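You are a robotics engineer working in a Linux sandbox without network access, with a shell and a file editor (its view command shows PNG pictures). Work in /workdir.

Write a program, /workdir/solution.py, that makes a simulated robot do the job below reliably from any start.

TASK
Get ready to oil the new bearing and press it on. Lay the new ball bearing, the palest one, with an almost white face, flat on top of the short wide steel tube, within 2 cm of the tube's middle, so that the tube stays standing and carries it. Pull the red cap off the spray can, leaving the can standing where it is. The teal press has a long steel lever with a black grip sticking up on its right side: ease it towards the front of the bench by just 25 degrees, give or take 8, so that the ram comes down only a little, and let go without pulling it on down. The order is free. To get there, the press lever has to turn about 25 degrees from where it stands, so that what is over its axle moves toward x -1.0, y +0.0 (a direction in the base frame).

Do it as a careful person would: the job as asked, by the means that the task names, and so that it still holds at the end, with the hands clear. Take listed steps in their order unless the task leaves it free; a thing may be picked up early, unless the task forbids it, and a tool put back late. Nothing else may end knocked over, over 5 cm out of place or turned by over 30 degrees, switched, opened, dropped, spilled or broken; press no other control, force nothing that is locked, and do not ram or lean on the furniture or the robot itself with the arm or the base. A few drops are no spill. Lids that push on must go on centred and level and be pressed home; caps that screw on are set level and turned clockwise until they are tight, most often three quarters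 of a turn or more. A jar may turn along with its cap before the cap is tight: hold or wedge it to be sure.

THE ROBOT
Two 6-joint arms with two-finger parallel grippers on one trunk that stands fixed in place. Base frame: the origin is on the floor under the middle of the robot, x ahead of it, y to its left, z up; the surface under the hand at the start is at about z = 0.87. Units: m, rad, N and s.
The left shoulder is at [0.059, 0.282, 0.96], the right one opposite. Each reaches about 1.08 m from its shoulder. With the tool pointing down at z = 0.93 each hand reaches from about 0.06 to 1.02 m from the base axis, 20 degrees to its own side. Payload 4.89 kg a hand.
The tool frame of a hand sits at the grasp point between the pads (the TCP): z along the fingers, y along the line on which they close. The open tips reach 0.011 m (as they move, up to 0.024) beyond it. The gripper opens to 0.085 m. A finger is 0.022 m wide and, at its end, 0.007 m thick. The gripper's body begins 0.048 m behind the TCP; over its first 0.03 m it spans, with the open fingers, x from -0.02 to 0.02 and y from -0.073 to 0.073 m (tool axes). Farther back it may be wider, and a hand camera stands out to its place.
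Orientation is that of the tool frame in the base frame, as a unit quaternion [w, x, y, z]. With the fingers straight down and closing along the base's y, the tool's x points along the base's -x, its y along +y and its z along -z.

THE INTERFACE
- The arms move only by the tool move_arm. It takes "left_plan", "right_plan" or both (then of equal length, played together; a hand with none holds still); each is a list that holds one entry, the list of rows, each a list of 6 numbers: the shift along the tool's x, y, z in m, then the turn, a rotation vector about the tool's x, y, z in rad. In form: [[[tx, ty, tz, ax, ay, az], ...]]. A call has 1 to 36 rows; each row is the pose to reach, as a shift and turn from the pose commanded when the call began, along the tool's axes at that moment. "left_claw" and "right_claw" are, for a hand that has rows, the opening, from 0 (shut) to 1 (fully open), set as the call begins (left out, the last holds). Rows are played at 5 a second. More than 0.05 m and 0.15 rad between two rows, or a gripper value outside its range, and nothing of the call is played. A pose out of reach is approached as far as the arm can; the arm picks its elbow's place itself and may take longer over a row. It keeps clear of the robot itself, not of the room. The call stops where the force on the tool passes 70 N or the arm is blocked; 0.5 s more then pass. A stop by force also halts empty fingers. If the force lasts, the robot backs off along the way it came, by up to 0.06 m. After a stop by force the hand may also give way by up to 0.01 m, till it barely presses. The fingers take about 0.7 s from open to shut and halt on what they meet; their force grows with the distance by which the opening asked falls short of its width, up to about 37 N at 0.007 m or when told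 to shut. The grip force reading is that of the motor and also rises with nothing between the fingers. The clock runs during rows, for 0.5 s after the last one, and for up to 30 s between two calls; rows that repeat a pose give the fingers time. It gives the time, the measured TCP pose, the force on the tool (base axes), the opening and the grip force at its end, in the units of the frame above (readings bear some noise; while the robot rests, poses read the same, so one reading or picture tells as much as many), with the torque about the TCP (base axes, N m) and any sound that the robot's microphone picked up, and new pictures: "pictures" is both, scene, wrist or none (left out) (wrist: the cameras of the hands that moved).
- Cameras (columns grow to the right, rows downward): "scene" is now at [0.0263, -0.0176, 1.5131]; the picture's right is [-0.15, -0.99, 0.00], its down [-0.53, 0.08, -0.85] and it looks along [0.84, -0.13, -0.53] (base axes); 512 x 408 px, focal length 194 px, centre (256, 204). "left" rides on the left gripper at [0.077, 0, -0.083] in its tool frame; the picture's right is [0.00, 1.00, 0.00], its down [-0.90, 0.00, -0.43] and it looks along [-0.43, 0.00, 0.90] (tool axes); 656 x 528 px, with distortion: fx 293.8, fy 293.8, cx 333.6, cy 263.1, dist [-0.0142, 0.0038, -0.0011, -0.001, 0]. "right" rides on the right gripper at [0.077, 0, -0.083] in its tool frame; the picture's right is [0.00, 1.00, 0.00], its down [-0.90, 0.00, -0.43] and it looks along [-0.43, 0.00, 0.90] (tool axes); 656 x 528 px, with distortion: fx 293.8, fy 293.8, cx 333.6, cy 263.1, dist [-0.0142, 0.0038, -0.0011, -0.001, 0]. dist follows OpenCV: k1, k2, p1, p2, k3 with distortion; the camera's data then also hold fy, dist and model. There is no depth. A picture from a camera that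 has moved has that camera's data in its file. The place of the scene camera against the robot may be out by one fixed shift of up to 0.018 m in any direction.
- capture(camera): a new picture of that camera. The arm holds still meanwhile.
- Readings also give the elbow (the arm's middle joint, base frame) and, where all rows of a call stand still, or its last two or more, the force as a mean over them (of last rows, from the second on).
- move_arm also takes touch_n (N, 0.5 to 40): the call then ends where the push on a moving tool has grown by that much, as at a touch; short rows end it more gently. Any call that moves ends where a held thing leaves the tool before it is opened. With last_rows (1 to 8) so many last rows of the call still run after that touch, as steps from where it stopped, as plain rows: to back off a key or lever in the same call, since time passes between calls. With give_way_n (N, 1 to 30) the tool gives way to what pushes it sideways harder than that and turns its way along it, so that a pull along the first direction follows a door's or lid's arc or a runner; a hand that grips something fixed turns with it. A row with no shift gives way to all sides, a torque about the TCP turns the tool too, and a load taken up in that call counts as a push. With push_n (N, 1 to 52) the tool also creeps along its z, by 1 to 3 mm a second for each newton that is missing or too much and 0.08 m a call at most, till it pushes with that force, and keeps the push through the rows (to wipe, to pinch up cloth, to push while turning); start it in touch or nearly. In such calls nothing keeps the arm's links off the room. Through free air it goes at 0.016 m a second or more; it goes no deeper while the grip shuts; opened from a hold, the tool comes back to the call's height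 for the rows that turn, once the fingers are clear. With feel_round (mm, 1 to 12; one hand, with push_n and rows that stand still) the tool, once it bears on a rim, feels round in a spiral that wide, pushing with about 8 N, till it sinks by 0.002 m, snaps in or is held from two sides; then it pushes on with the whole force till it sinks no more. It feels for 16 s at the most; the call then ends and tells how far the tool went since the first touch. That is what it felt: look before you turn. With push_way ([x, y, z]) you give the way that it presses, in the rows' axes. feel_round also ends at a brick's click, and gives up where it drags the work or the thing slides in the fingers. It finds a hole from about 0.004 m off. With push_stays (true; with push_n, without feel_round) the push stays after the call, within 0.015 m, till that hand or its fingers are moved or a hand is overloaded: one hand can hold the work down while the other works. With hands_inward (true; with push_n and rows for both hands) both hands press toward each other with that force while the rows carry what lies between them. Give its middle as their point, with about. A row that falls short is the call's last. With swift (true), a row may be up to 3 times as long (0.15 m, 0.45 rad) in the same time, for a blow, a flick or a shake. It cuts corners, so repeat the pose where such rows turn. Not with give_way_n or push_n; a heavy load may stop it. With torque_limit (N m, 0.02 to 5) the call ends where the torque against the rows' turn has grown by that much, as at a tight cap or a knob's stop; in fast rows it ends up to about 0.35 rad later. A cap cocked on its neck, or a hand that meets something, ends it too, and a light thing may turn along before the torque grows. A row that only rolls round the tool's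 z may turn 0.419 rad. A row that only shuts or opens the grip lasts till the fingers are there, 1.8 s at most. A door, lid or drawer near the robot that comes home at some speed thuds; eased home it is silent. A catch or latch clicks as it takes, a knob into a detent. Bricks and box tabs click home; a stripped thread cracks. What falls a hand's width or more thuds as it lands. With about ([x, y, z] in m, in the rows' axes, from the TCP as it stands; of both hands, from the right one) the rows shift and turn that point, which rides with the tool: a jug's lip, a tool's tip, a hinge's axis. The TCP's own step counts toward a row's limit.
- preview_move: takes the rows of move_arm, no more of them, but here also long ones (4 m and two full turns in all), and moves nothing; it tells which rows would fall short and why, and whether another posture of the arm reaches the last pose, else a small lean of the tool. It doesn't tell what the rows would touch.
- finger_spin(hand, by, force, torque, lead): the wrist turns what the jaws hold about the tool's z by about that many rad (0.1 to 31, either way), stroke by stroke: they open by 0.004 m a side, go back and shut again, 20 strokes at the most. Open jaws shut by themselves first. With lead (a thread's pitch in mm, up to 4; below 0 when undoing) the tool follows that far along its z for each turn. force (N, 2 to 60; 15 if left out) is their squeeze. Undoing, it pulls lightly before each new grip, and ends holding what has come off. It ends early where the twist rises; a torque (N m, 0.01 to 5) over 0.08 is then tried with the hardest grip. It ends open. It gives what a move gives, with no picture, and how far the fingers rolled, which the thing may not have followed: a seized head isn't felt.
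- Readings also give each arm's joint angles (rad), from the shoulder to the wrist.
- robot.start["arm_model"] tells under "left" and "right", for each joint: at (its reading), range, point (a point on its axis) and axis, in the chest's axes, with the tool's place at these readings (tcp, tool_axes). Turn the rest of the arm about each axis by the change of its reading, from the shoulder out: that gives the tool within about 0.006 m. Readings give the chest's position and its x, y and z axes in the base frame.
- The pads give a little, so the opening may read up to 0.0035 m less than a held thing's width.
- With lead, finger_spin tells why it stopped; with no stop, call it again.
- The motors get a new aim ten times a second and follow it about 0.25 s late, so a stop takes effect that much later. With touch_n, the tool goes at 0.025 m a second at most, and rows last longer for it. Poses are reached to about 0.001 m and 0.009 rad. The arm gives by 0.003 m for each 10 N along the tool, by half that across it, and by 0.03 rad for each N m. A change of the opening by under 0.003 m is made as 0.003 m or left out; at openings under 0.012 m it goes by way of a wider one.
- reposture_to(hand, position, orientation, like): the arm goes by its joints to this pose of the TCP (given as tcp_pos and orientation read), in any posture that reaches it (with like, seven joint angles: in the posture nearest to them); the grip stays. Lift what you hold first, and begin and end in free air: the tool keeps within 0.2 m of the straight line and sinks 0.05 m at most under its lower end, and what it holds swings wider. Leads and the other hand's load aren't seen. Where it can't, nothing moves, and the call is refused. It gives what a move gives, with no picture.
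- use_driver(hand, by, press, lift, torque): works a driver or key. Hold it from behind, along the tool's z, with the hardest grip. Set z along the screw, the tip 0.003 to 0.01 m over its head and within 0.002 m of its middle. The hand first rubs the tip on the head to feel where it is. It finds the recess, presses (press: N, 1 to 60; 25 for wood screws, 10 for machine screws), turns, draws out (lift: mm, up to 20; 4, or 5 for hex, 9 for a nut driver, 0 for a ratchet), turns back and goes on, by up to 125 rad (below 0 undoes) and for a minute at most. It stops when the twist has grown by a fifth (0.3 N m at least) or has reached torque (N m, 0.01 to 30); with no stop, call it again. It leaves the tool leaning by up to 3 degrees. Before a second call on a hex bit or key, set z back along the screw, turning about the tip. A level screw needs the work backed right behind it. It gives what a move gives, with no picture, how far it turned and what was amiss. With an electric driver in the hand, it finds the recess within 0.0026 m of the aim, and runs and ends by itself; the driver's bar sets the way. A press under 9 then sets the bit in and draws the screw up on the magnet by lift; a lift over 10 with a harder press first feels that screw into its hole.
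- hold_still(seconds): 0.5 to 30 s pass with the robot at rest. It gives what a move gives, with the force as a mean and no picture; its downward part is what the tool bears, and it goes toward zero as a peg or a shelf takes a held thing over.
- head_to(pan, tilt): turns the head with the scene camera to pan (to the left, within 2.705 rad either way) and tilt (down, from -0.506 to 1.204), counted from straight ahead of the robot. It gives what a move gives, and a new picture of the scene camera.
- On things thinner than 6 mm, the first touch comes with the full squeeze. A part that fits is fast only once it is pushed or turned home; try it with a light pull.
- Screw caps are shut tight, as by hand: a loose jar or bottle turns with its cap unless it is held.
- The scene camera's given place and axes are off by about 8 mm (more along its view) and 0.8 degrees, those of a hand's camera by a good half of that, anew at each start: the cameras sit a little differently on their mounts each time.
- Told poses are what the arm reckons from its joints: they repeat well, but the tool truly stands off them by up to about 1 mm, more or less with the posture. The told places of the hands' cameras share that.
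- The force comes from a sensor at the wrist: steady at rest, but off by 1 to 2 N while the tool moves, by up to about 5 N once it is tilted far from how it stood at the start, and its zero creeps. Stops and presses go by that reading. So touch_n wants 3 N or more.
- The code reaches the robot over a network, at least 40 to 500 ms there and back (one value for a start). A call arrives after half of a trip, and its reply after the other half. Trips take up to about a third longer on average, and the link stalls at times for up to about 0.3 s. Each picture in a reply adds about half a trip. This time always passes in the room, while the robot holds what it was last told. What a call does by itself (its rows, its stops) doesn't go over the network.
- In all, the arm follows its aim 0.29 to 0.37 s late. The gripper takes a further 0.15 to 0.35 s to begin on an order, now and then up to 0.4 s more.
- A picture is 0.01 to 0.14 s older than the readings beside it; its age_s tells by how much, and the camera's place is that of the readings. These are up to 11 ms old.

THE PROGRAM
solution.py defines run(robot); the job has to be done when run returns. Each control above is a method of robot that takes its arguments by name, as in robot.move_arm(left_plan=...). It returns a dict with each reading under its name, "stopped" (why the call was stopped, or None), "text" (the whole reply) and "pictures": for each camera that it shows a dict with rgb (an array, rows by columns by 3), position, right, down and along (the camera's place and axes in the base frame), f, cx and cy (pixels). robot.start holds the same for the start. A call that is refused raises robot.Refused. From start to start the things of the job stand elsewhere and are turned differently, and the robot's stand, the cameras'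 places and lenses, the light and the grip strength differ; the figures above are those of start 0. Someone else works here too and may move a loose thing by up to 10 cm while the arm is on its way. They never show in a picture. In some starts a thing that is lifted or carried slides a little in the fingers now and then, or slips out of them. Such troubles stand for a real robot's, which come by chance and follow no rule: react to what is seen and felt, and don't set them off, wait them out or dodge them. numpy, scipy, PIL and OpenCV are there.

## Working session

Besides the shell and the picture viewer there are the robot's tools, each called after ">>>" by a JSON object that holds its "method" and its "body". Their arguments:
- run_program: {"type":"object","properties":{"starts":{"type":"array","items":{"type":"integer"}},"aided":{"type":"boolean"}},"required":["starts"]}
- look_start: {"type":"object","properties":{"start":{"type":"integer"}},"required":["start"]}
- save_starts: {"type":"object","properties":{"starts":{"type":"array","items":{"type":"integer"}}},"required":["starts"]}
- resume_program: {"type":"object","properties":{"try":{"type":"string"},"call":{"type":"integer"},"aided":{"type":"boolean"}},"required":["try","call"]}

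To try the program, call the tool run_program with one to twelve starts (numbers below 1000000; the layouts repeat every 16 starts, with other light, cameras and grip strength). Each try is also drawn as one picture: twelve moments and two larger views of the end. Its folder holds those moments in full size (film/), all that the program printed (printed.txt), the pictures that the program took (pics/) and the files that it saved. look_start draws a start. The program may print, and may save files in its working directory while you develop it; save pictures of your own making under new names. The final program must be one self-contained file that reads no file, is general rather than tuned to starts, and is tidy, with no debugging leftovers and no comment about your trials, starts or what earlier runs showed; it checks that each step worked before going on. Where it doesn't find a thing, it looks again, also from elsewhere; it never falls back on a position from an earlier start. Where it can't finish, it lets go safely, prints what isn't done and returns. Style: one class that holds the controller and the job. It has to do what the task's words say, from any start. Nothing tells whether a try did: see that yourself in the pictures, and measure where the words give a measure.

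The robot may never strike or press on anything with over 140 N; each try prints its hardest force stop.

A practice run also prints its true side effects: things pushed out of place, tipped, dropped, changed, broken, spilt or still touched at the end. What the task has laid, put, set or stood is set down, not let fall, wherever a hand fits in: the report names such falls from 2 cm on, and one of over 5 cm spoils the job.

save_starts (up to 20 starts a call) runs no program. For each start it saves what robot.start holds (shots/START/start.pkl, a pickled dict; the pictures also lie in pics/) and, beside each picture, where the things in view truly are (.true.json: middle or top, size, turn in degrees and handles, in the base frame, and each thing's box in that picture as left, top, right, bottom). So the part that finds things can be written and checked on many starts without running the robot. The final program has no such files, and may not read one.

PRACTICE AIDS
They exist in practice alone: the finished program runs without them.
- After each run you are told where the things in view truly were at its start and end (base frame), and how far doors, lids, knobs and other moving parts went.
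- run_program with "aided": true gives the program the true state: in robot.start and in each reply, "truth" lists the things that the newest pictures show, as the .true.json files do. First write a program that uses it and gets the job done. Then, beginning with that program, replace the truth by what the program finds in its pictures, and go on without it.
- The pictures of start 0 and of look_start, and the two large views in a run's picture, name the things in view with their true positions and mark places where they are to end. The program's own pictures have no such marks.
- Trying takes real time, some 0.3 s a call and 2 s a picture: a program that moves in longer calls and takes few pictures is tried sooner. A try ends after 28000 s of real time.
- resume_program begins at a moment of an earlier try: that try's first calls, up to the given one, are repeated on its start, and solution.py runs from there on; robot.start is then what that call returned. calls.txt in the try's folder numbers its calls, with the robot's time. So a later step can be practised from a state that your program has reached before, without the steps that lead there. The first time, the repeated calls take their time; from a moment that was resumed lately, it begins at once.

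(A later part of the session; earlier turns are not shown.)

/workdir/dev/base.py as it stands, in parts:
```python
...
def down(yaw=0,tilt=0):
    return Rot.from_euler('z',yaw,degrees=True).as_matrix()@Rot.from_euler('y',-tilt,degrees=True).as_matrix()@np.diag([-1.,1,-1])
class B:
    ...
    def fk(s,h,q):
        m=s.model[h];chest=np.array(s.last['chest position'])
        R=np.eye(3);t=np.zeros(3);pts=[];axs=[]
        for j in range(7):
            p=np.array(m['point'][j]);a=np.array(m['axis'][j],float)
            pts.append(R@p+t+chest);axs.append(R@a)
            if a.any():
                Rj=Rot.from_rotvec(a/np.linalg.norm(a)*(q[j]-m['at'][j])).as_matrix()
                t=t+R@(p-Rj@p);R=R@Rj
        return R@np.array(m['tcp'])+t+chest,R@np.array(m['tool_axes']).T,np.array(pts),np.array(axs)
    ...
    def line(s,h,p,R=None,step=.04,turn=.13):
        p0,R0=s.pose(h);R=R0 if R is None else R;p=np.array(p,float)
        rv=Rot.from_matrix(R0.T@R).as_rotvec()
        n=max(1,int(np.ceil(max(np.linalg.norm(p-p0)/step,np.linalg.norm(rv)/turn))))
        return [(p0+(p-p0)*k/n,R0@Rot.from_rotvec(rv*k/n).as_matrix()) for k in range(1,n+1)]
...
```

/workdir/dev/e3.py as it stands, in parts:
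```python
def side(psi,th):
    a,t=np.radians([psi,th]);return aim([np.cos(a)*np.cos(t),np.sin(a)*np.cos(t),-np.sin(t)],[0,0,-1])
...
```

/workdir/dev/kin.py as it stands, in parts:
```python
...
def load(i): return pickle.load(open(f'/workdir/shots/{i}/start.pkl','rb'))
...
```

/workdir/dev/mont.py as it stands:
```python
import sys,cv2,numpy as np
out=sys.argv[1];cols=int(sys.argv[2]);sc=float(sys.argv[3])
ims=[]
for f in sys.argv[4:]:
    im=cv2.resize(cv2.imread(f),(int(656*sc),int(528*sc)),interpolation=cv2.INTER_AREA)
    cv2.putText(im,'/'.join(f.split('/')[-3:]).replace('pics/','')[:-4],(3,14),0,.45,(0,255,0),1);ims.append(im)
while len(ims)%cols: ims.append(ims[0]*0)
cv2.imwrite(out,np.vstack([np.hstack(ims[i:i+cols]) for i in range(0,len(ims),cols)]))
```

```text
truly, at the start (base frame, m): new bearing middle [0.587, 0.32, 0.882], turned -120.0 degrees; wide drift tube middle [0.447, -0.169, 0.89], turned -75.0 degrees; penetrating oil can middle [0.435, -0.082, 0.951], turned 46.0 degrees; press lever middle [0.875, -0.478, 1.402], turned to 0.0 degrees (shut 0.0, open 190.0); lid middle [0.435, -0.082, 1.023], turned 46.0 degrees; narrow drift tube middle [0.58, -0.25, 0.9], turned -90.0 degrees; inner ring middle [0.587, 0.32, 0.882], turned to 0.0 degrees (shut 0.0, open 360.0); long bolt middle [0.608, 0.194, 0.884], turned 131.0 degrees; long bolt middle [0.635, 0.199, 0.884], turned -3.0 degrees; long bolt middle [0.615, 0.183, 0.882], turned 13.0 degrees; grub screw middle [0.585, 0.161, 0.879], turned 131.0 degrees; pulley screw middle [0.614, 0.151, 0.885], turned -90.0 degrees; long bolt middle [0.616, 0.174, 0.88], turned 147.0 degrees; belt pulley middle [0.614, 0.151, 0.884], turned -90.0 degrees; rubber foot middle [0.585, 0.129, 0.882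], turned -90.0 degrees; short screw middle [0.631, 0.164, 0.881], turned 75.0 degrees
truly, at the end (base frame, m): new bearing middle [0.587, 0.32, 0.882], turned -120.0 degrees; wide drift tube middle [0.447, -0.169, 0.89], turned -75.0 degrees; penetrating oil can middle [0.435, -0.082, 0.951], turned 46.0 degrees; press lever middle [0.875, -0.478, 1.402], turned to 0.0 degrees (shut 0.0, open 190.0); press ram middle [0.78, -0.42, 1.325], slid to 0.0 (shut 0.0, open 0.112); inner ring middle [0.587, 0.32, 0.882], turned to 0.0 degrees (shut 0.0, open 360.0); motor end shield middle [0.651, 0.452, 0.916], turned -49.0 degrees; old bearing middle [0.638, 0.407, 0.882], turned -70.0 degrees; long bolt middle [0.608, 0.194, 0.884], turned 131.0 degrees; long bolt middle [0.635, 0.199, 0.884], turned -3.0 degrees; long bolt middle [0.615, 0.183, 0.882], turned 13.0 degrees; grub screw middle [0.585, 0.161, 0.879], turned 131.0 degrees; long bolt middle [0.616, 0.174, 0.88], turned 147.0 degrees; pulley screw middle [0.614, 0.151, 0.885], turned -90.0 degrees; belt pulley middle [0.614, 0.151, 0.884], turned -90.0 degrees; short screw middle [0.631, 0.164, 0.881], turned 75.0 degrees
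truly, parts that move: press lever turns from 0 (shut) to 190 (open) degrees: 0 at the start, 0 to 0 on the way, 0 at the end; inner ring turns from 0 (shut) to 360 (open) degrees: 0 at the start, 0 to 0 on the way, 0 at the end; inner ring turns from 0 (shut) to 360 (open) degrees: 0 at the start, 0 to 0 on the way, 0 at the end; inner ring turns from 0 (shut) to 360 (open) degrees: 0 at the start, 0 to 0 on the way, 0 at the end; press ram slides from 0 (shut) to 112 (open) mm: 0 at the start, 0 to 0 on the way, 0 at the end
t2.7 left [0.5755 0.2973 1.119 ] err 0.0007 0.003 F [0.1, -0.2, 0.3] M [0.03, 0.02, -0.01] gap 0.0853 0.0 q [0.031, 0.024, 0.0, 1.634, 1.737, 1.686, 0.986] None
t2.7 right [ 0.4599 -0.1253  1.1714] err 0.0006 0.002 F [0.6, 0.1, -0.4] M [0.0, 0.07, -0.01] gap 0.0853 0.0 q [0.319, -0.108, 0.0, 1.634, 1.637, 1.489, -0.635] None
t7.1 left [0.576  0.423  1.1185] err 0.0003 0.002 F [0.5, -0.4, 0.7] M [0.08, 0.06, 0.02] gap 0.0853 0.0 q [-0.335, -0.026, 0.0, 1.674, 1.684, 1.436, -1.293] None
t7.1 right [0.4602 0.0454 1.1722] err 0.0005 0.004 F [-0.1, -0.6, 0.6] M [0.09, -0.02, 0.0] gap 0.0853 0.1 q [0.696, 0.284, 0.0, 1.171, 1.443, 1.712, 1.662] None
t10.3 left [0.6765 0.3598 1.123 ] err 0.0013 0.002 F [-0.4, 0.3, -0.2] M [-0.05, -0.08, -0.01] gap 0.0853 0.1 q [-0.105, 0.536, 0.0, 0.885, 1.038, 1.613, -0.096] None
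t10.3 right [ 0.5802 -0.0394  1.1837] err 0.0006 0.003 F [0.0, 0.0, 0.0] M [0.0, -0.04, 0.01] gap 0.0853 0.0 q [0.368, 0.616, 0.0, 0.599, 0.855, 1.433, 0.342] None
t12.8 left [0.5874 0.3201 1.0303] err 0.0005 0.004 F [-0.4, -0.1, 0.6] M [0.02, -0.07, 0.0] gap 0.0853 0.0 q [-0.065, 0.105, 0.0, 1.751, 1.852, 1.571, -0.065] None
t12.8 right [ 0.3607 -0.0412  1.2504] err 0.0014 0.006 F [0.2, -0.2, -0.2] M [0.02, 0.01, -0.01] gap 0.0853 0.1 q [0.616, -0.03, 0.0, 1.321, 1.293, 1.566, 0.616] None
t16.2 left [0.5883 0.3201 0.9405] err 0.0014 0.003 F [0.4, -0.1, 0.5] M [0.01, 0.05, 0.02] gap 0.0853 0.0 q [-0.065, 0.19, 0.0, 1.902, 2.094, 1.569, -0.065] None
t16.2 right [ 0.4351 -0.082   1.13  ] err 0.0001 0.005 F [0.0, 0.3, 0.1] M [-0.04, -0.01, -0.01] gap 0.0853 0.0 q [0.464, -0.014, 0.0, 1.618, 1.607, 1.571, -0.752] None
t19.6 left [0.4992 0.3493 1.1989] err 0.0015 0.003 F [-0.2, 0.0, 0.7] M [0.01, -0.04, 0.02] gap 0.0853 0.1 q [-0.147, -0.15, 0.0, 1.566, 1.417, 1.569, -0.147] None
t19.6 right [ 0.4474 -0.1694  1.1005] err 0.0008 0.006 F [-0.2, 0.0, 0.0] M [0.01, -0.01, 0.0] gap 0.0853 0.1 q [0.281, -0.113, 0.0, 1.784, 1.669, 1.573, 0.278] None
t22.2 right [ 0.4992 -0.2993  1.3   ] err 0.0011 0.003 F [-0.6, 0.7, -0.3] M [-0.11, -0.09, -0.07] gap 0.0853 0.1 q [-0.042, -0.367, 0.0, 1.672, 1.831, 1.548, -0.035] None
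t24.8 right [ 0.6159 -0.4153  1.5084] err 0.0011 0.007 F [-1.9, 1.0, 1.6] M [0.01, 0.14, -0.09] gap 0.0853 0.1 q [-0.227, -0.227, 0.0, 1.506, 2.538, 1.592, 0.002] None
t26.9 right [ 0.6165 -0.5404  1.5066] err 0.001 0.005 F [-1.1, 2.4, -0.6] M [-0.06, -0.09, -0.4] gap 0.0853 0.0 q [-0.85, -0.183, 0.0, 1.435, 2.197, 0.562, -0.543] None
```

```bash
cd /workdir
python3 dev/mont.py dev/a.png 5 0.55 $(ls runs/005_start16/pics/*.png | tail -n +4 )
```

```text
(no output)
```

View /workdir/dev/a.png

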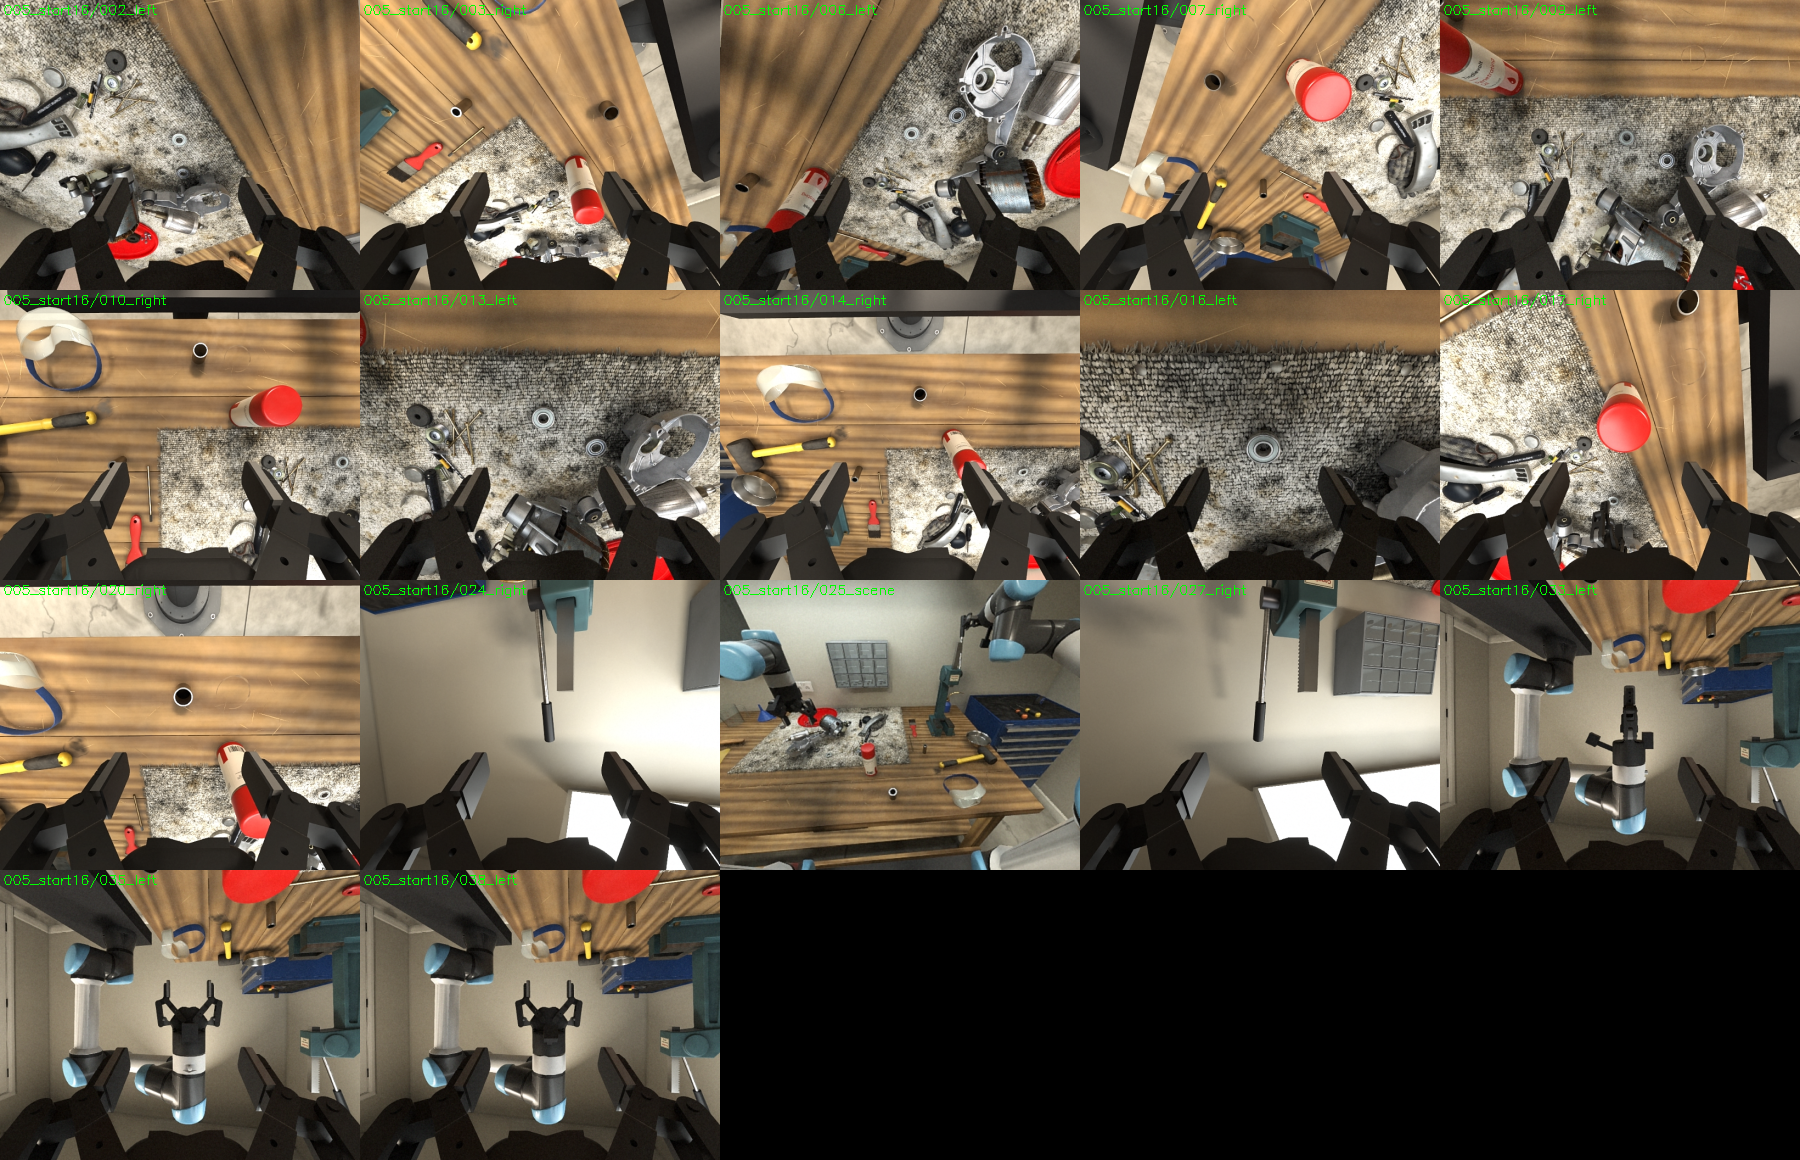

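```bash
cd /workdir/dev; cat > vis0.py <<'E'
import pickle,numpy as np,cv2,glob
np.set_printoptions(precision=4,suppress=True,linewidth=170)
def L(n,run='005'): return pickle.load(open(f'/workdir/runs/{run}_start{n}/log.pkl','rb'))
STARTS=[16,17,18,19,21,22,23,24,26,27,29,30]
def proj(p,X):
    Rm=np.array([p['right'],p['down'],p['along']]);c=(X-p['position'])@Rm.T
    x=c[...,0]/c[...,2];y=c[...,1]/c[...,2]
    k1,k2,p1,p2,k3=p.get('dist',np.zeros(5));r=x*x+y*y;g=1+k1*r+k2*r*r
    return np.stack([p['f']*(x*g+2*p1*x*y+p2*(r+2*x*x))+p['cx'],p['f']*(y*g+p1*(r+2*y*y)+2*p2*x*y)+p['cy']],-1)
def grid(ims,cols):
    ims=list(ims)
    while len(ims)%cols: ims.append(ims[0]*0)
    return np.vstack([np.hstack(ims[i:i+cols]) for i in range(0,len(ims),cols)])
def show(ims,cols,f='/workdir/dev/a.png'): cv2.imwrite(f,grid(ims,cols)[...,::-1])
def truth(log,name):
    for p in log:
        for t in p['truth'] or []:
            if t['name']==name: return t
E
python3 - <<'E'
from vis0 import *
log=[p for p in L(16) if p['tag']=='hand'];out=[]
for p,ax in zip(log,(0,1,1)):
    t,R=p['other'];u,v=np.meshgrid(np.arange(-.13,.13,.0005),np.arange(-.32,.05,.0005))
    X=t+u[...,None]*R[:,ax]+v[...,None]*R[:,2]
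    m=proj(p,X).astype(np.float32);im=cv2.remap(p['rgb'],m,None,cv2.INTER_CUBIC)
    im=(255*(im/255.)**.6).astype(np.uint8)
    for a in np.arange(-.12,.13,.02): 
        cv2.line(im,(int((a+.13)/.0005),0),(int((a+.13)/.0005),1000),(0,255,0) if abs(a)<1e-6 else (0,120,0),1)
    for a in np.arange(-.3,.05,.02):
        cv2.line(im,(0,int((a+.32)/.0005)),(1000,int((a+.32)/.0005)),(0,255,0) if abs(a)<1e-6 else (0,120,0),1);cv2.putText(im,'%.2f'%a,(0,int((a+.32)/.0005)),0,.4,(255,0,0))
    out.append(im);print((p['position']-t)@R)
show(out,3)
E
```

```text
[ 0.015   0.3584 -0.0669]
[-0.3591  0.0157 -0.0668]
[ 0.359  -0.0147 -0.0659]
```

View /workdir/dev/a.png

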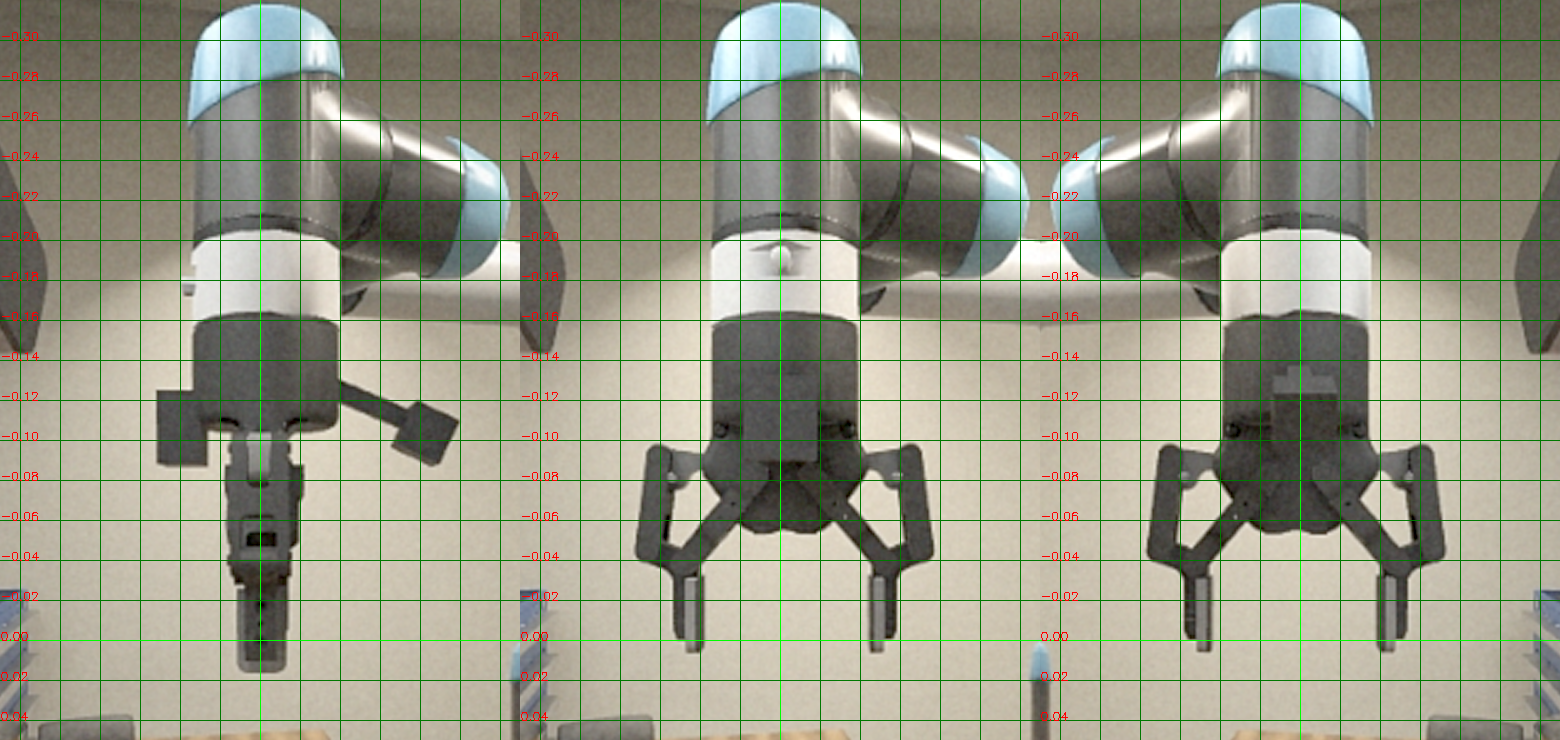

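```bash
cd /workdir/dev; cat > cal0.py <<'E'
from vis0 import *
from scipy.spatial.transform import Rotation as Rot
from scipy.optimize import least_squares
def fixed(p,c):
    A=np.array([p['right'],p['down'],p['along']]);q=dict(p)
    q['position']=p['position']+A.T@c[:3];q['right'],q['down'],q['along']=Rot.from_rotvec(c[3:6]).as_matrix()@A
    return q
def handmask(p,gap=.085):
    t,R=p['tool'];m=np.full(p['rgb'].shape[:2],255,np.uint8)
    for s in(1,-1):
        P=[(x,s*y,z) for x,y,z in[(a*.016,b,.03) for a in(1,-1) for b in(gap/2-.006,gap/2+.018)]+[(a*.024,b,-.03) for a in(1,-1) for b in(gap/2-.012,gap/2+.04)]+[(a*.024,b,-.07) for a in(1,-1) for b in(.01,.08)]]
        cv2.fillConvexPoly(m,cv2.convexHull(proj(p,t+np.array(P)@R.T).astype(np.int32)),0)
    m[450:]=0
    return m
def ortho(p,c,half,z,res,mask=None):
    a=np.arange(-half,half,res);X=np.stack(np.broadcast_arrays(c[0]+a[:,None],c[1]+a[None,:],z),-1)
    m=proj(p,X).astype(np.float32)
    front=(X-p['position'])@p['along']>.02
    m[~front]=-99
    im=cv2.remap(p['rgb'],m,None,cv2.INTER_CUBIC)
    ok=cv2.remap(handmask(p) if mask is None else mask,m,None,cv2.INTER_NEAREST)>0
    return im,ok,X
def matches(views,c,z=.875,res=.0012,half=.3):
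    O=[]
    for p in views:
        im,ok,X=ortho(p,c,half,z,res);g=cv2.cvtColor(im,cv2.COLOR_RGB2GRAY).astype(np.float32)
        g=cv2.GaussianBlur(g,(0,0),1.0);h=g-cv2.GaussianBlur(g,(0,0),8);h/=np.sqrt(cv2.GaussianBlur(h*h,(0,0),12))+3
        O.append((np.clip(128+45*h,0,255).astype(np.uint8),cv2.erode(ok.astype(np.uint8),np.ones((25,25),np.uint8))))
    out=[]
    for i in range(len(O)):
        for j in range(i):
            (a,ma),(b,mb)=O[i],O[j]
            f=cv2.goodFeaturesToTrack(a,300,.1,10,mask=ma&mb,blockSize=9)
            if f is None: continue
            for u,v in f[:,0].astype(int):
                w,r=10,14
                if min(u,v)<w+r or max(u,v)>=len(a)-w-r: continue
                s=cv2.matchTemplate(b[v-w-r:v+w+r+1,u-w-r:u+w+r+1],a[v-w:v+w+1,u-w:u+w+1],cv2.TM_CCOEFF_NORMED)
                _,best,_,(k,l)=cv2.minMaxLoc(s)
                if best<.7 or not(0<k<2*r and 0<l<2*r):continue
                du=(s[l,k+1]-s[l,k-1])/(2*(2*best-s[l,k+1]-s[l,k-1])+1e-9);dv=(s[l+1,k]-s[l-1,k])/(2*(2*best-s[l+1,k]-s[l-1,k])+1e-9)
                s[max(0,l-3):l+4,max(0,k-3):k+4]=0
                if s.max()>best-.15: continue
                out.append((i,j,X[v,u],X[v,u]+res*np.array([l+dv-r,k+du-r,0])))
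    return out
def calib(views,c,flat=False):
    M=matches(views,c)
    I=np.array([m[0] for m in M]);J=np.array([m[1] for m in M])
    P=np.array([p['position'] for p in views]);A=np.array([[p['right'],p['down'],p['along']] for p in views])
    def local(K,X):
        d=np.einsum('nij,nj->ni',A[K],X-P[K]);return d/np.linalg.norm(d,axis=1)[:,None]
    a=local(I,np.array([m[2] for m in M]));b=local(J,np.array([m[3] for m in M]))
    def rays(x):
        Q=Rot.from_rotvec(x[3:6]).as_matrix()
        O=P+x[:3]@A;B=Q@A
        return O[I],np.einsum('ni,nij->nj',a,B[I]),O[J],np.einsum('ni,nij->nj',b,B[J])
    def res(x):
        o1,d1,o2,d2=rays(x);n=np.cross(d1,d2);n/=np.linalg.norm(n,axis=1)[:,None]
        return np.r_[((o1-o2)*n).sum(1)/.0004,x[:3]/.005*4,x[3:6]/.008*4]
    x=least_squares(res,np.zeros(6),loss='soft_l1',x_scale=.005).x
    x=least_squares(res,x,loss='cauchy',x_scale=.005).x
    o1,d1,o2,d2=rays(x);n=np.cross(d1,d2);t=(np.cross(o2-o1,d2)*n).sum(1)/(n*n).sum(1)
    X=o1+t[:,None]*d1
    return x,X,res(x)[:-6],len(M)
if __name__=='__main__':
  import time
  C={}
  for n in STARTS:
    log=L(n)
    for h,c in(('left',(.62,.36)),('right',(.6,0))):
        V=[p for p in log if p['cam']==h and p['tag'] in('start','cal')]
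        t=time.time();x,X,r,k=calib(V,c);C[n,h]=x
        print(n,h,k,(x[:3]*1000).round(1),np.degrees(x[3:]).round(2),'res',np.median(abs(r)).round(2),'z',np.percentile(X[:,2],[10,25,50,75]),round(time.time()-t,1))
  pickle.dump(C,open('cal.pkl','wb'))
E
python3 cal0.py
```

```text
16 left 1173 [-1.7 -3.1 -7.7] [-0.21 -0.45 -0.09] res 0.31 z [0.8765 0.8769 0.8772 0.8776] 0.3
16 right 697 [-1.9  1.9 -2. ] [-0.37  0.11 -0.47] res 0.3 z [0.8776 0.8781 0.8785 0.8789] 0.2
17 left 1199 [ 7.3  3.1 -4. ] [ 0.36  0.16 -0.13] res 0.42 z [0.8761 0.8766 0.877  0.8775] 0.2
17 right 942 [ 3.8 -3.9 -5.3] [ 0.35 -0.02 -0.01] res 0.39 z [0.8764 0.8769 0.8774 0.8779] 0.2
18 left 1188 [ 7.7 -2.3  4.9] [-0.21  0.02 -0.4 ] res 0.6 z [0.8764 0.8769 0.8775 0.8782] 0.2
18 right 1063 [ 2.8  0.6 -0.2] [ 0.29  0.29 -0.14] res 0.42 z [0.8759 0.8766 0.877  0.8775] 0.2
19 left 1287 [ 2.1 -5.   0.3] [ 0.54 -0.39 -0.68] res 0.29 z [0.8772 0.8775 0.8777 0.8781] 0.2
19 right 862 [2.3 0.7 0.8] [0.1  0.17 0.41] res 0.43 z [0.8764 0.8769 0.8772 0.8776] 0.2
21 left 1207 [2.4 1.9 7.4] [-0.06 -0.53 -0.42] res 0.4 z [0.876  0.8764 0.8768 0.8772] 0.2
21 right 1063 [2.5 2.9 1.8] [-0.19 -0.    0.1 ] res 0.38 z [0.8755 0.8761 0.8765 0.8769] 0.2
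22 left 1103 [-0.   0.9 -5.4] [-0.29 -0.03 -0.75] res 0.44 z [0.8763 0.8767 0.8771 0.8776] 0.2
22 right 755 [-1.8  3.1  2.2] [0.05 0.05 0.16] res 0.27 z [0.876  0.8765 0.8768 0.8772] 0.2
23 left 1132 [  0.8   1.8 -10.1] [-0.03 -0.07 -0.32] res 0.59 z [0.8763 0.877  0.8776 0.8782] 0.2
23 right 1081 [  0.   -4.3 -14.4] [ 0.02 -0.37 -0.02] res 0.33 z [0.876  0.8764 0.8769 0.8773] 0.3
24 left 1236 [ 1.1  0.8 -3.7] [-0.28 -0.7  -0.05] res 0.51 z [0.8758 0.8762 0.8768 0.8773] 0.3
24 right 995 [ 3.5 -2.5 -3.7] [-0.03  0.48 -0.35] res 0.31 z [0.8772 0.8777 0.8782 0.8789] 0.2
26 left 1157 [ 1.7 -4.3  4.1] [ 0.45 -0.03 -0.08] res 0.51 z [0.8766 0.8771 0.8776 0.8783] 0.2
26 right 1007 [ 1.9  2.5 12. ] [-0.41 -0.54  0.16] res 0.4 z [0.8766 0.8771 0.8775 0.8779] 0.2
27 left 1332 [-4.9 -2.   6.3] [ 0.47 -0.29  0.31] res 0.34 z [0.8771 0.8774 0.8777 0.878 ] 0.2
27 right 972 [-0.4 -2.2 -5. ] [ 0.2  -0.02 -0.11] res 0.32 z [0.8755 0.8759 0.8763 0.8766] 0.2
29 left 1179 [-0.9  5.7 -3.1] [-0.54 -0.04  0.14] res 0.57 z [0.8771 0.8777 0.8783 0.8789] 0.2
29 right 990 [ 1.5 -2.5  0.6] [ 0.17 -0.25  0.13] res 0.52 z [0.8765 0.877  0.8774 0.8779] 0.2
30 left 1077 [  2.5   3.2 -10.6] [-0.09 -0.17  0.02] res 0.35 z [0.8767 0.877  0.8773 0.8777] 0.3
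30 right 1117 [-0.  -0.1 -2.1] [0.11 0.22 0.65] res 0.5 z [0.8766 0.8773 0.8778 0.8783] 0.2
```

```bash
cd /workdir/dev; cat > v1.py <<'E'
from cal0 import *
C=pickle.load(open('cal.pkl','rb'))
rows=[]
for n in STARTS:
    log=L(n);b=np.array(truth(log,'new bearing')['centre']);tb=np.array(truth(log,'wide drift tube')['centre'])
    V=[fixed(p,C[n,'left']) for p in log if p['cam']=='left' and p['tag'] in('start','cal','hover')]
    for c in(b,b+[.051,.087,0]):
        for p in V[:6 if c is b else 5]: rows.append(ortho(p,c,.025,.888,.0005)[0])
    V=[fixed(p,C[n,'right']) for p in log if p['cam']=='right' and p['tag'] in('start','cal','survey','tube')]
    for p in V: rows.append(ortho(p,tb,.025,.91,.0005)[0])
    rows.append(ortho(V[1],truth(log,'narrow drift tube')['centre'],.025,.93,.0005)[0])
rows=[r[:100,:100] for r in rows]
show(rows,18)
E
python3 v1.py
```

```text
(no output)
```

View /workdir/dev/a.png

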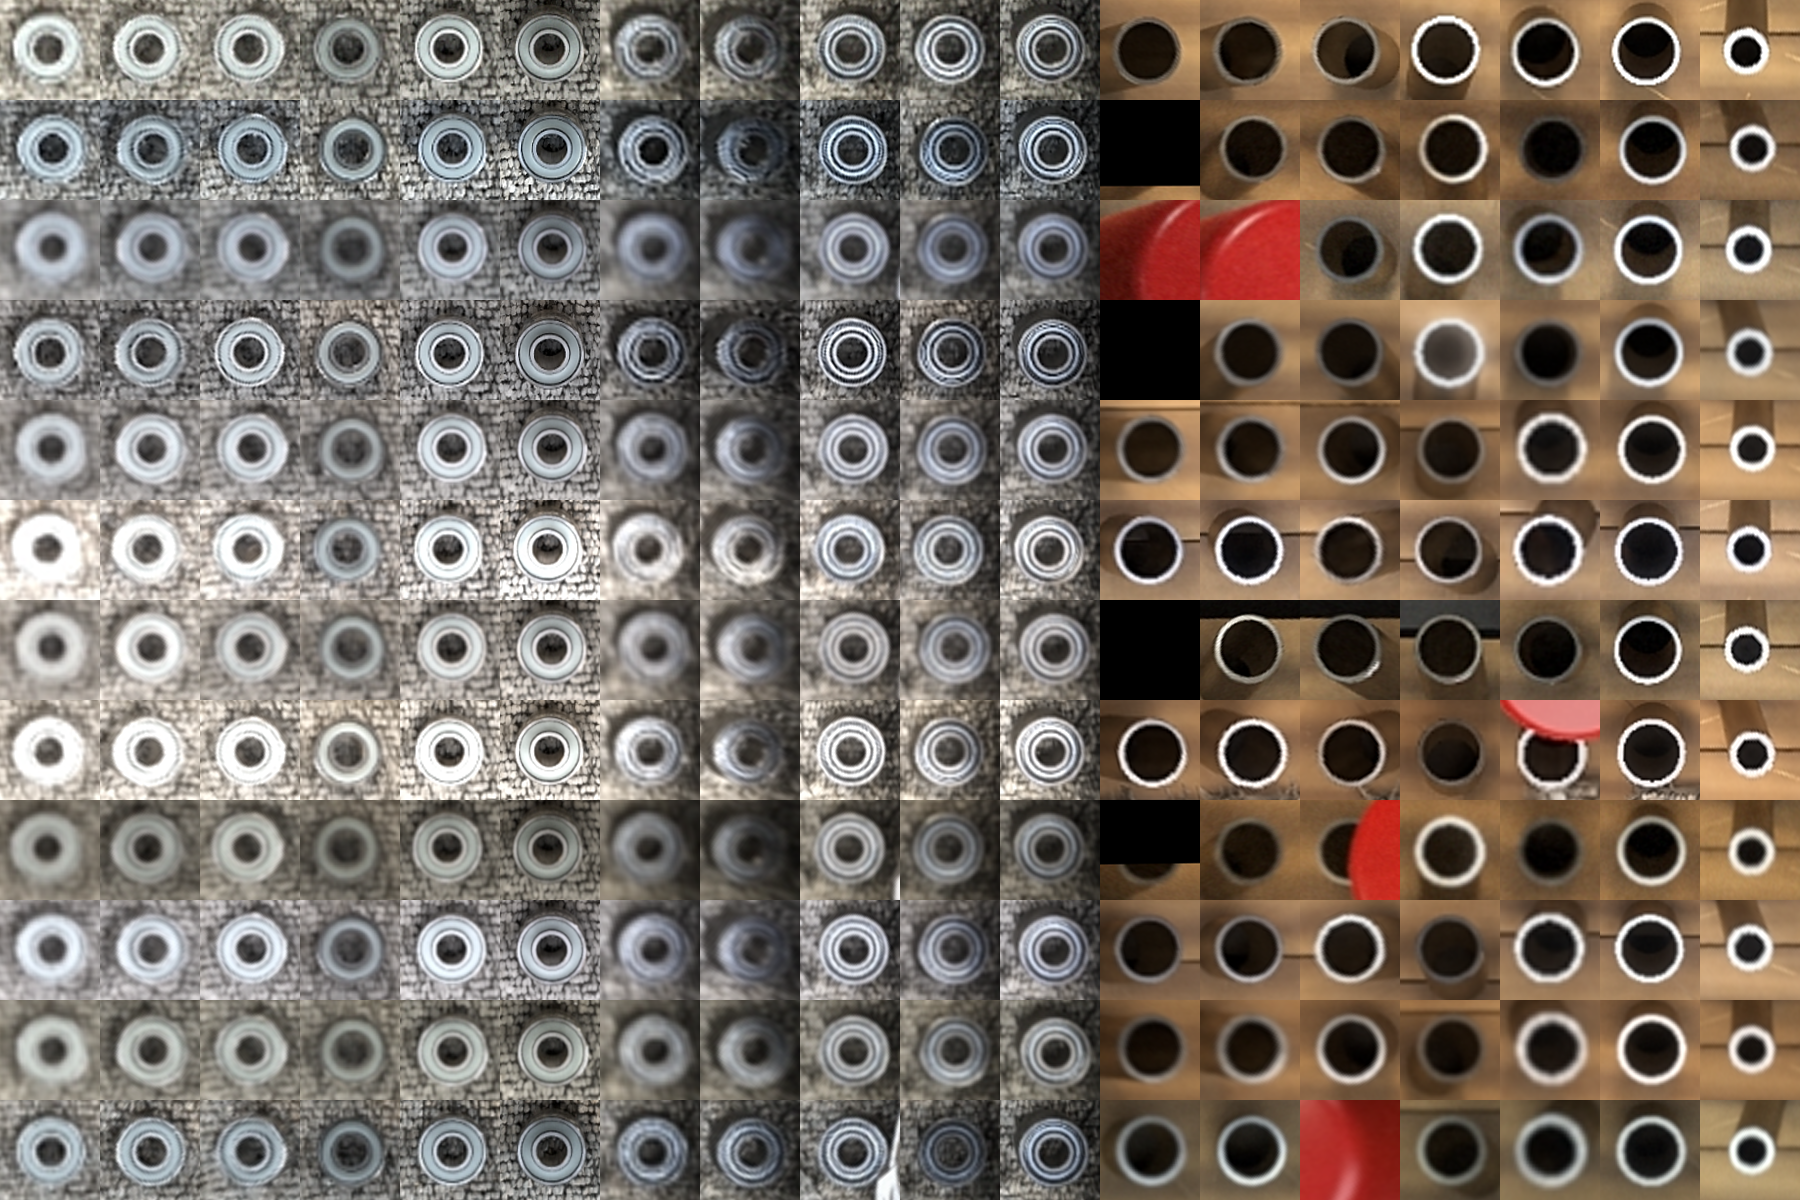

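```bash
cd /workdir/dev; cat > v2.py <<'E'
from cal0 import *
C=pickle.load(open('cal.pkl','rb'))
rr=np.arange(0,.0221,.0005);an=np.linspace(0,2*np.pi,90,endpoint=False)
def polar(p,c):
    X=np.array(c)+rr[:,None,None]*np.stack([np.cos(an),np.sin(an),0*an],-1)
    return cv2.remap(p['rgb'].astype(np.float32),proj(p,X).astype(np.float32),None,cv2.INTER_LINEAR)
def best(p,c):
    o=[]
    for dx in np.arange(-.002,.0021,.00025):
        for dy in np.arange(-.002,.0021,.00025):
            P=polar(p,np.array(c)+[dx,dy,0])[8:34];o.append((P.mean(1).var(0).sum()/P.reshape(-1,3).var(0).sum(),dx,dy))
    s,dx,dy=max(o);return polar(p,np.array(c)+[dx,dy,0]).mean(1),s,dx,dy
W=600;img=np.full((3*300,3*W,3),255,np.uint8);acc={}
for n in STARTS:
    log=L(n);b=np.array(truth(log,'new bearing')['centre']);b[2]=.888;tb=np.array(truth(log,'wide drift tube')['centre']);tb[2]=.91
    V=[fixed(p,C[n,'left']) for p in log if p['cam']=='left' and p['tag'] in('start','cal','hover')]
    U=[fixed(p,C[n,'right']) for p in log if p['cam']=='right' and p['tag'] in('cal','tube')]
    ob=b+[.051,.087,0]
    line=''
    for p in V[:5]:
        a,o=best(p,b)[0][21:29].mean(0),best(p,ob)[0][21:29].mean(0);line+=' %.2f/%.3f'%(a.mean()/o.mean(),np.log(a[1]/a[2])-np.log(o[1]/o[2]))
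    for k,(p,c) in enumerate([(V[0],b),(V[4],b),(V[5],b),(V[0],ob),(V[4],ob),(V[2],ob),(U[2],tb),(U[3],tb),(U[0],tb)]):
        pr,s,dx,dy=best(p,c)
        if k in(2,7): line+='  | %.2f %.1f %.1f'%(s,dx*1e3,dy*1e3)
        acc.setdefault(k,[]).append(pr[:,2]/pr[:34,2].max())
        pts=np.c_[(k%3)*W+rr*26000,(k//3)*300+290-pr[:,2]].astype(np.int32);cv2.polylines(img,[pts],False,(0,0,200))
    print(n,line)
for k in range(9):
    for r in range(0,23,2): cv2.putText(img,str(r),((k%3)*W+r*26,(k//3)*300+298),0,.4,(0,0,0))
show([img],1)
for k in(1,2,4,7): print(k,np.median(acc[k],0).round(2).tolist())
E
python3 v2.py
```

```text
16  1.52/0.042 1.91/0.045 1.29/0.048 0.92/0.056 1.42/0.053  | 0.80 -0.8 -0.5  | 0.98 0.3 -2.0
17  1.42/0.040 2.31/0.075 1.22/0.043 1.55/0.112 1.30/0.048  | 0.82 -0.8 0.7  | 0.96 -0.2 1.0
18  1.39/0.049 1.86/0.068 1.05/0.008 1.08/0.098 1.36/0.072  | 0.80 -1.0 1.0  | 0.98 -0.2 -1.0
19  1.52/0.049 2.20/0.069 1.25/0.017 1.44/0.073 1.59/0.067  | 0.79 1.7 -0.5  | 0.96 0.5 -0.8
21  1.36/0.037 1.88/0.050 1.13/0.025 1.07/0.073 1.32/0.046  | 0.81 -0.8 0.7  | 0.99 -0.5 0.7
22  1.23/0.006 1.40/0.006 1.22/0.035 1.00/0.013 1.29/0.012  | 0.87 -0.8 -1.5  | 0.99 0.5 -0.8
23  1.33/0.034 1.76/0.044 1.16/0.007 1.08/0.053 1.28/0.019  | 0.87 -0.8 0.7  | 0.97 -0.2 -1.5
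24  1.31/0.026 1.97/0.041 1.24/0.010 1.34/0.054 1.32/0.020  | 0.84 0.5 -0.5  | 0.99 1.3 0.5
26  1.41/0.052 1.96/0.053 1.06/0.050 1.06/0.091 1.36/0.068  | 0.78 -0.8 -1.2  | 0.96 -0.2 0.5
27  1.51/0.047 2.07/0.061 1.22/0.013 1.20/0.046 1.45/0.053  | 0.85 0.0 0.5  | 0.99 -0.8 -0.5
29  1.31/0.044 1.55/0.052 1.08/0.047 1.07/0.085 1.21/0.050  | 0.86 0.7 1.3  | 0.99 -0.8 0.7
30  1.29/0.047 1.45/0.043 1.01/0.019 1.58/0.082 1.34/0.067  | 0.80 0.3 0.7  | 1.00 0.3 0.5
1 [0.27000001072883606, 0.25999999046325684, 0.25, 0.23999999463558197, 0.23000000417232513, 0.2199999988079071, 0.2199999988079071, 0.2199999988079071, 0.23000000417232513, 0.23000000417232513, 0.23999999463558197, 0.25, 0.25, 0.28999999165534973, 0.41999998688697815, 0.6100000143051147, 0.8100000023841858, 0.9800000190734863, 0.9900000095367432, 0.9100000262260437, 0.8299999833106995, 0.8299999833106995, 0.8899999856948853, 0.949999988079071, 0.9900000095367432, 1.0, 0.9900000095367432, 0.9599999785423279, 0.9100000262260437, 0.8399999737739563, 0.7900000214576721, 0.8100000023841858, 0.8899999856948853, 0.8799999952316284, 0.7699999809265137, 0.6399999856948853, 0.5400000214576721, 0.49000000953674316, 0.4699999988079071, 0.4699999988079071, 0.47999998927116394, 0.49000000953674316, 0.5099999904632568, 0.5199999809265137, 0.5199999809265137]
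2 [0.03999999910593033, 0.05000000074505806, 0.05999999865889549, 0.07999999821186066, 0.10000000149011612, 0.15000000596046448, 0.18000000715255737, 0.20000000298023224, 0.2199999988079071, 0.23000000417232513, 0.23999999463558197, 0.25, 0.25999999046325684, 0.25999999046325684, 0.3100000023841858, 0.5099999904632568, 0.800000011920929, 1.0, 1.0, 0.8899999856948853, 0.7400000095367432, 0.7699999809265137, 0.8799999952316284, 0.8999999761581421, 0.9100000262260437, 0.8999999761581421, 0.8899999856948853, 0.8799999952316284, 0.8600000143051147, 0.7799999713897705, 0.6299999952316284, 0.6800000071525574, 0.8399999737739563, 0.8899999856948853, 0.7400000095367432, 0.5799999833106995, 0.5299999713897705, 0.5099999904632568, 0.5, 0.5099999904632568, 0.5199999809265137, 0.5299999713897705, 0.5400000214576721, 0.5400000214576721, 0.5400000214576721]
4 [0.20000000298023224, 0.1899999976158142, 0.1899999976158142, 0.18000000715255737, 0.18000000715255737, 0.1899999976158142, 0.20000000298023224, 0.20999999344348907, 0.2199999988079071, 0.2199999988079071, 0.23000000417232513, 0.23000000417232513, 0.25, 0.30000001192092896, 0.4099999964237213, 0.6000000238418579, 0.75, 0.8500000238418579, 0.8700000047683716, 0.7799999713897705, 0.6600000262260437, 0.6200000047683716, 0.7300000190734863, 0.8999999761581421, 1.0, 0.9800000190734863, 0.8700000047683716, 0.7400000095367432, 0.6499999761581421, 0.6100000143051147, 0.6399999856948853, 0.7099999785423279, 0.75, 0.75, 0.6700000166893005, 0.5699999928474426, 0.46000000834465027, 0.4000000059604645, 0.38999998569488525, 0.3700000047683716, 0.3700000047683716, 0.3700000047683716, 0.3700000047683716, 0.3799999952316284, 0.38999998569488525]
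7 [0.009999999776482582, 0.019999999552965164, 0.019999999552965164, 0.019999999552965164, 0.019999999552965164, 0.019999999552965164, 0.029999999329447746, 0.029999999329447746, 0.03999999910593033, 0.03999999910593033, 0.03999999910593033, 0.03999999910593033, 0.05000000074505806, 0.05000000074505806, 0.05000000074505806, 0.05999999865889549, 0.05999999865889549, 0.05999999865889549, 0.07000000029802322, 0.07000000029802322, 0.07000000029802322, 0.07999999821186066, 0.07999999821186066, 0.09000000357627869, 0.09000000357627869, 0.11999999731779099, 0.20999999344348907, 0.3700000047683716, 0.5899999737739563, 0.800000011920929, 0.949999988079071, 1.0, 0.9700000286102295, 0.8700000047683716, 0.6700000166893005, 0.49000000953674316, 0.3799999952316284, 0.3400000035762787, 0.3100000023841858, 0.30000001192092896, 0.30000001192092896, 0.30000001192092896, 0.30000001192092896, 0.30000001192092896, 0.30000001192092896]
```

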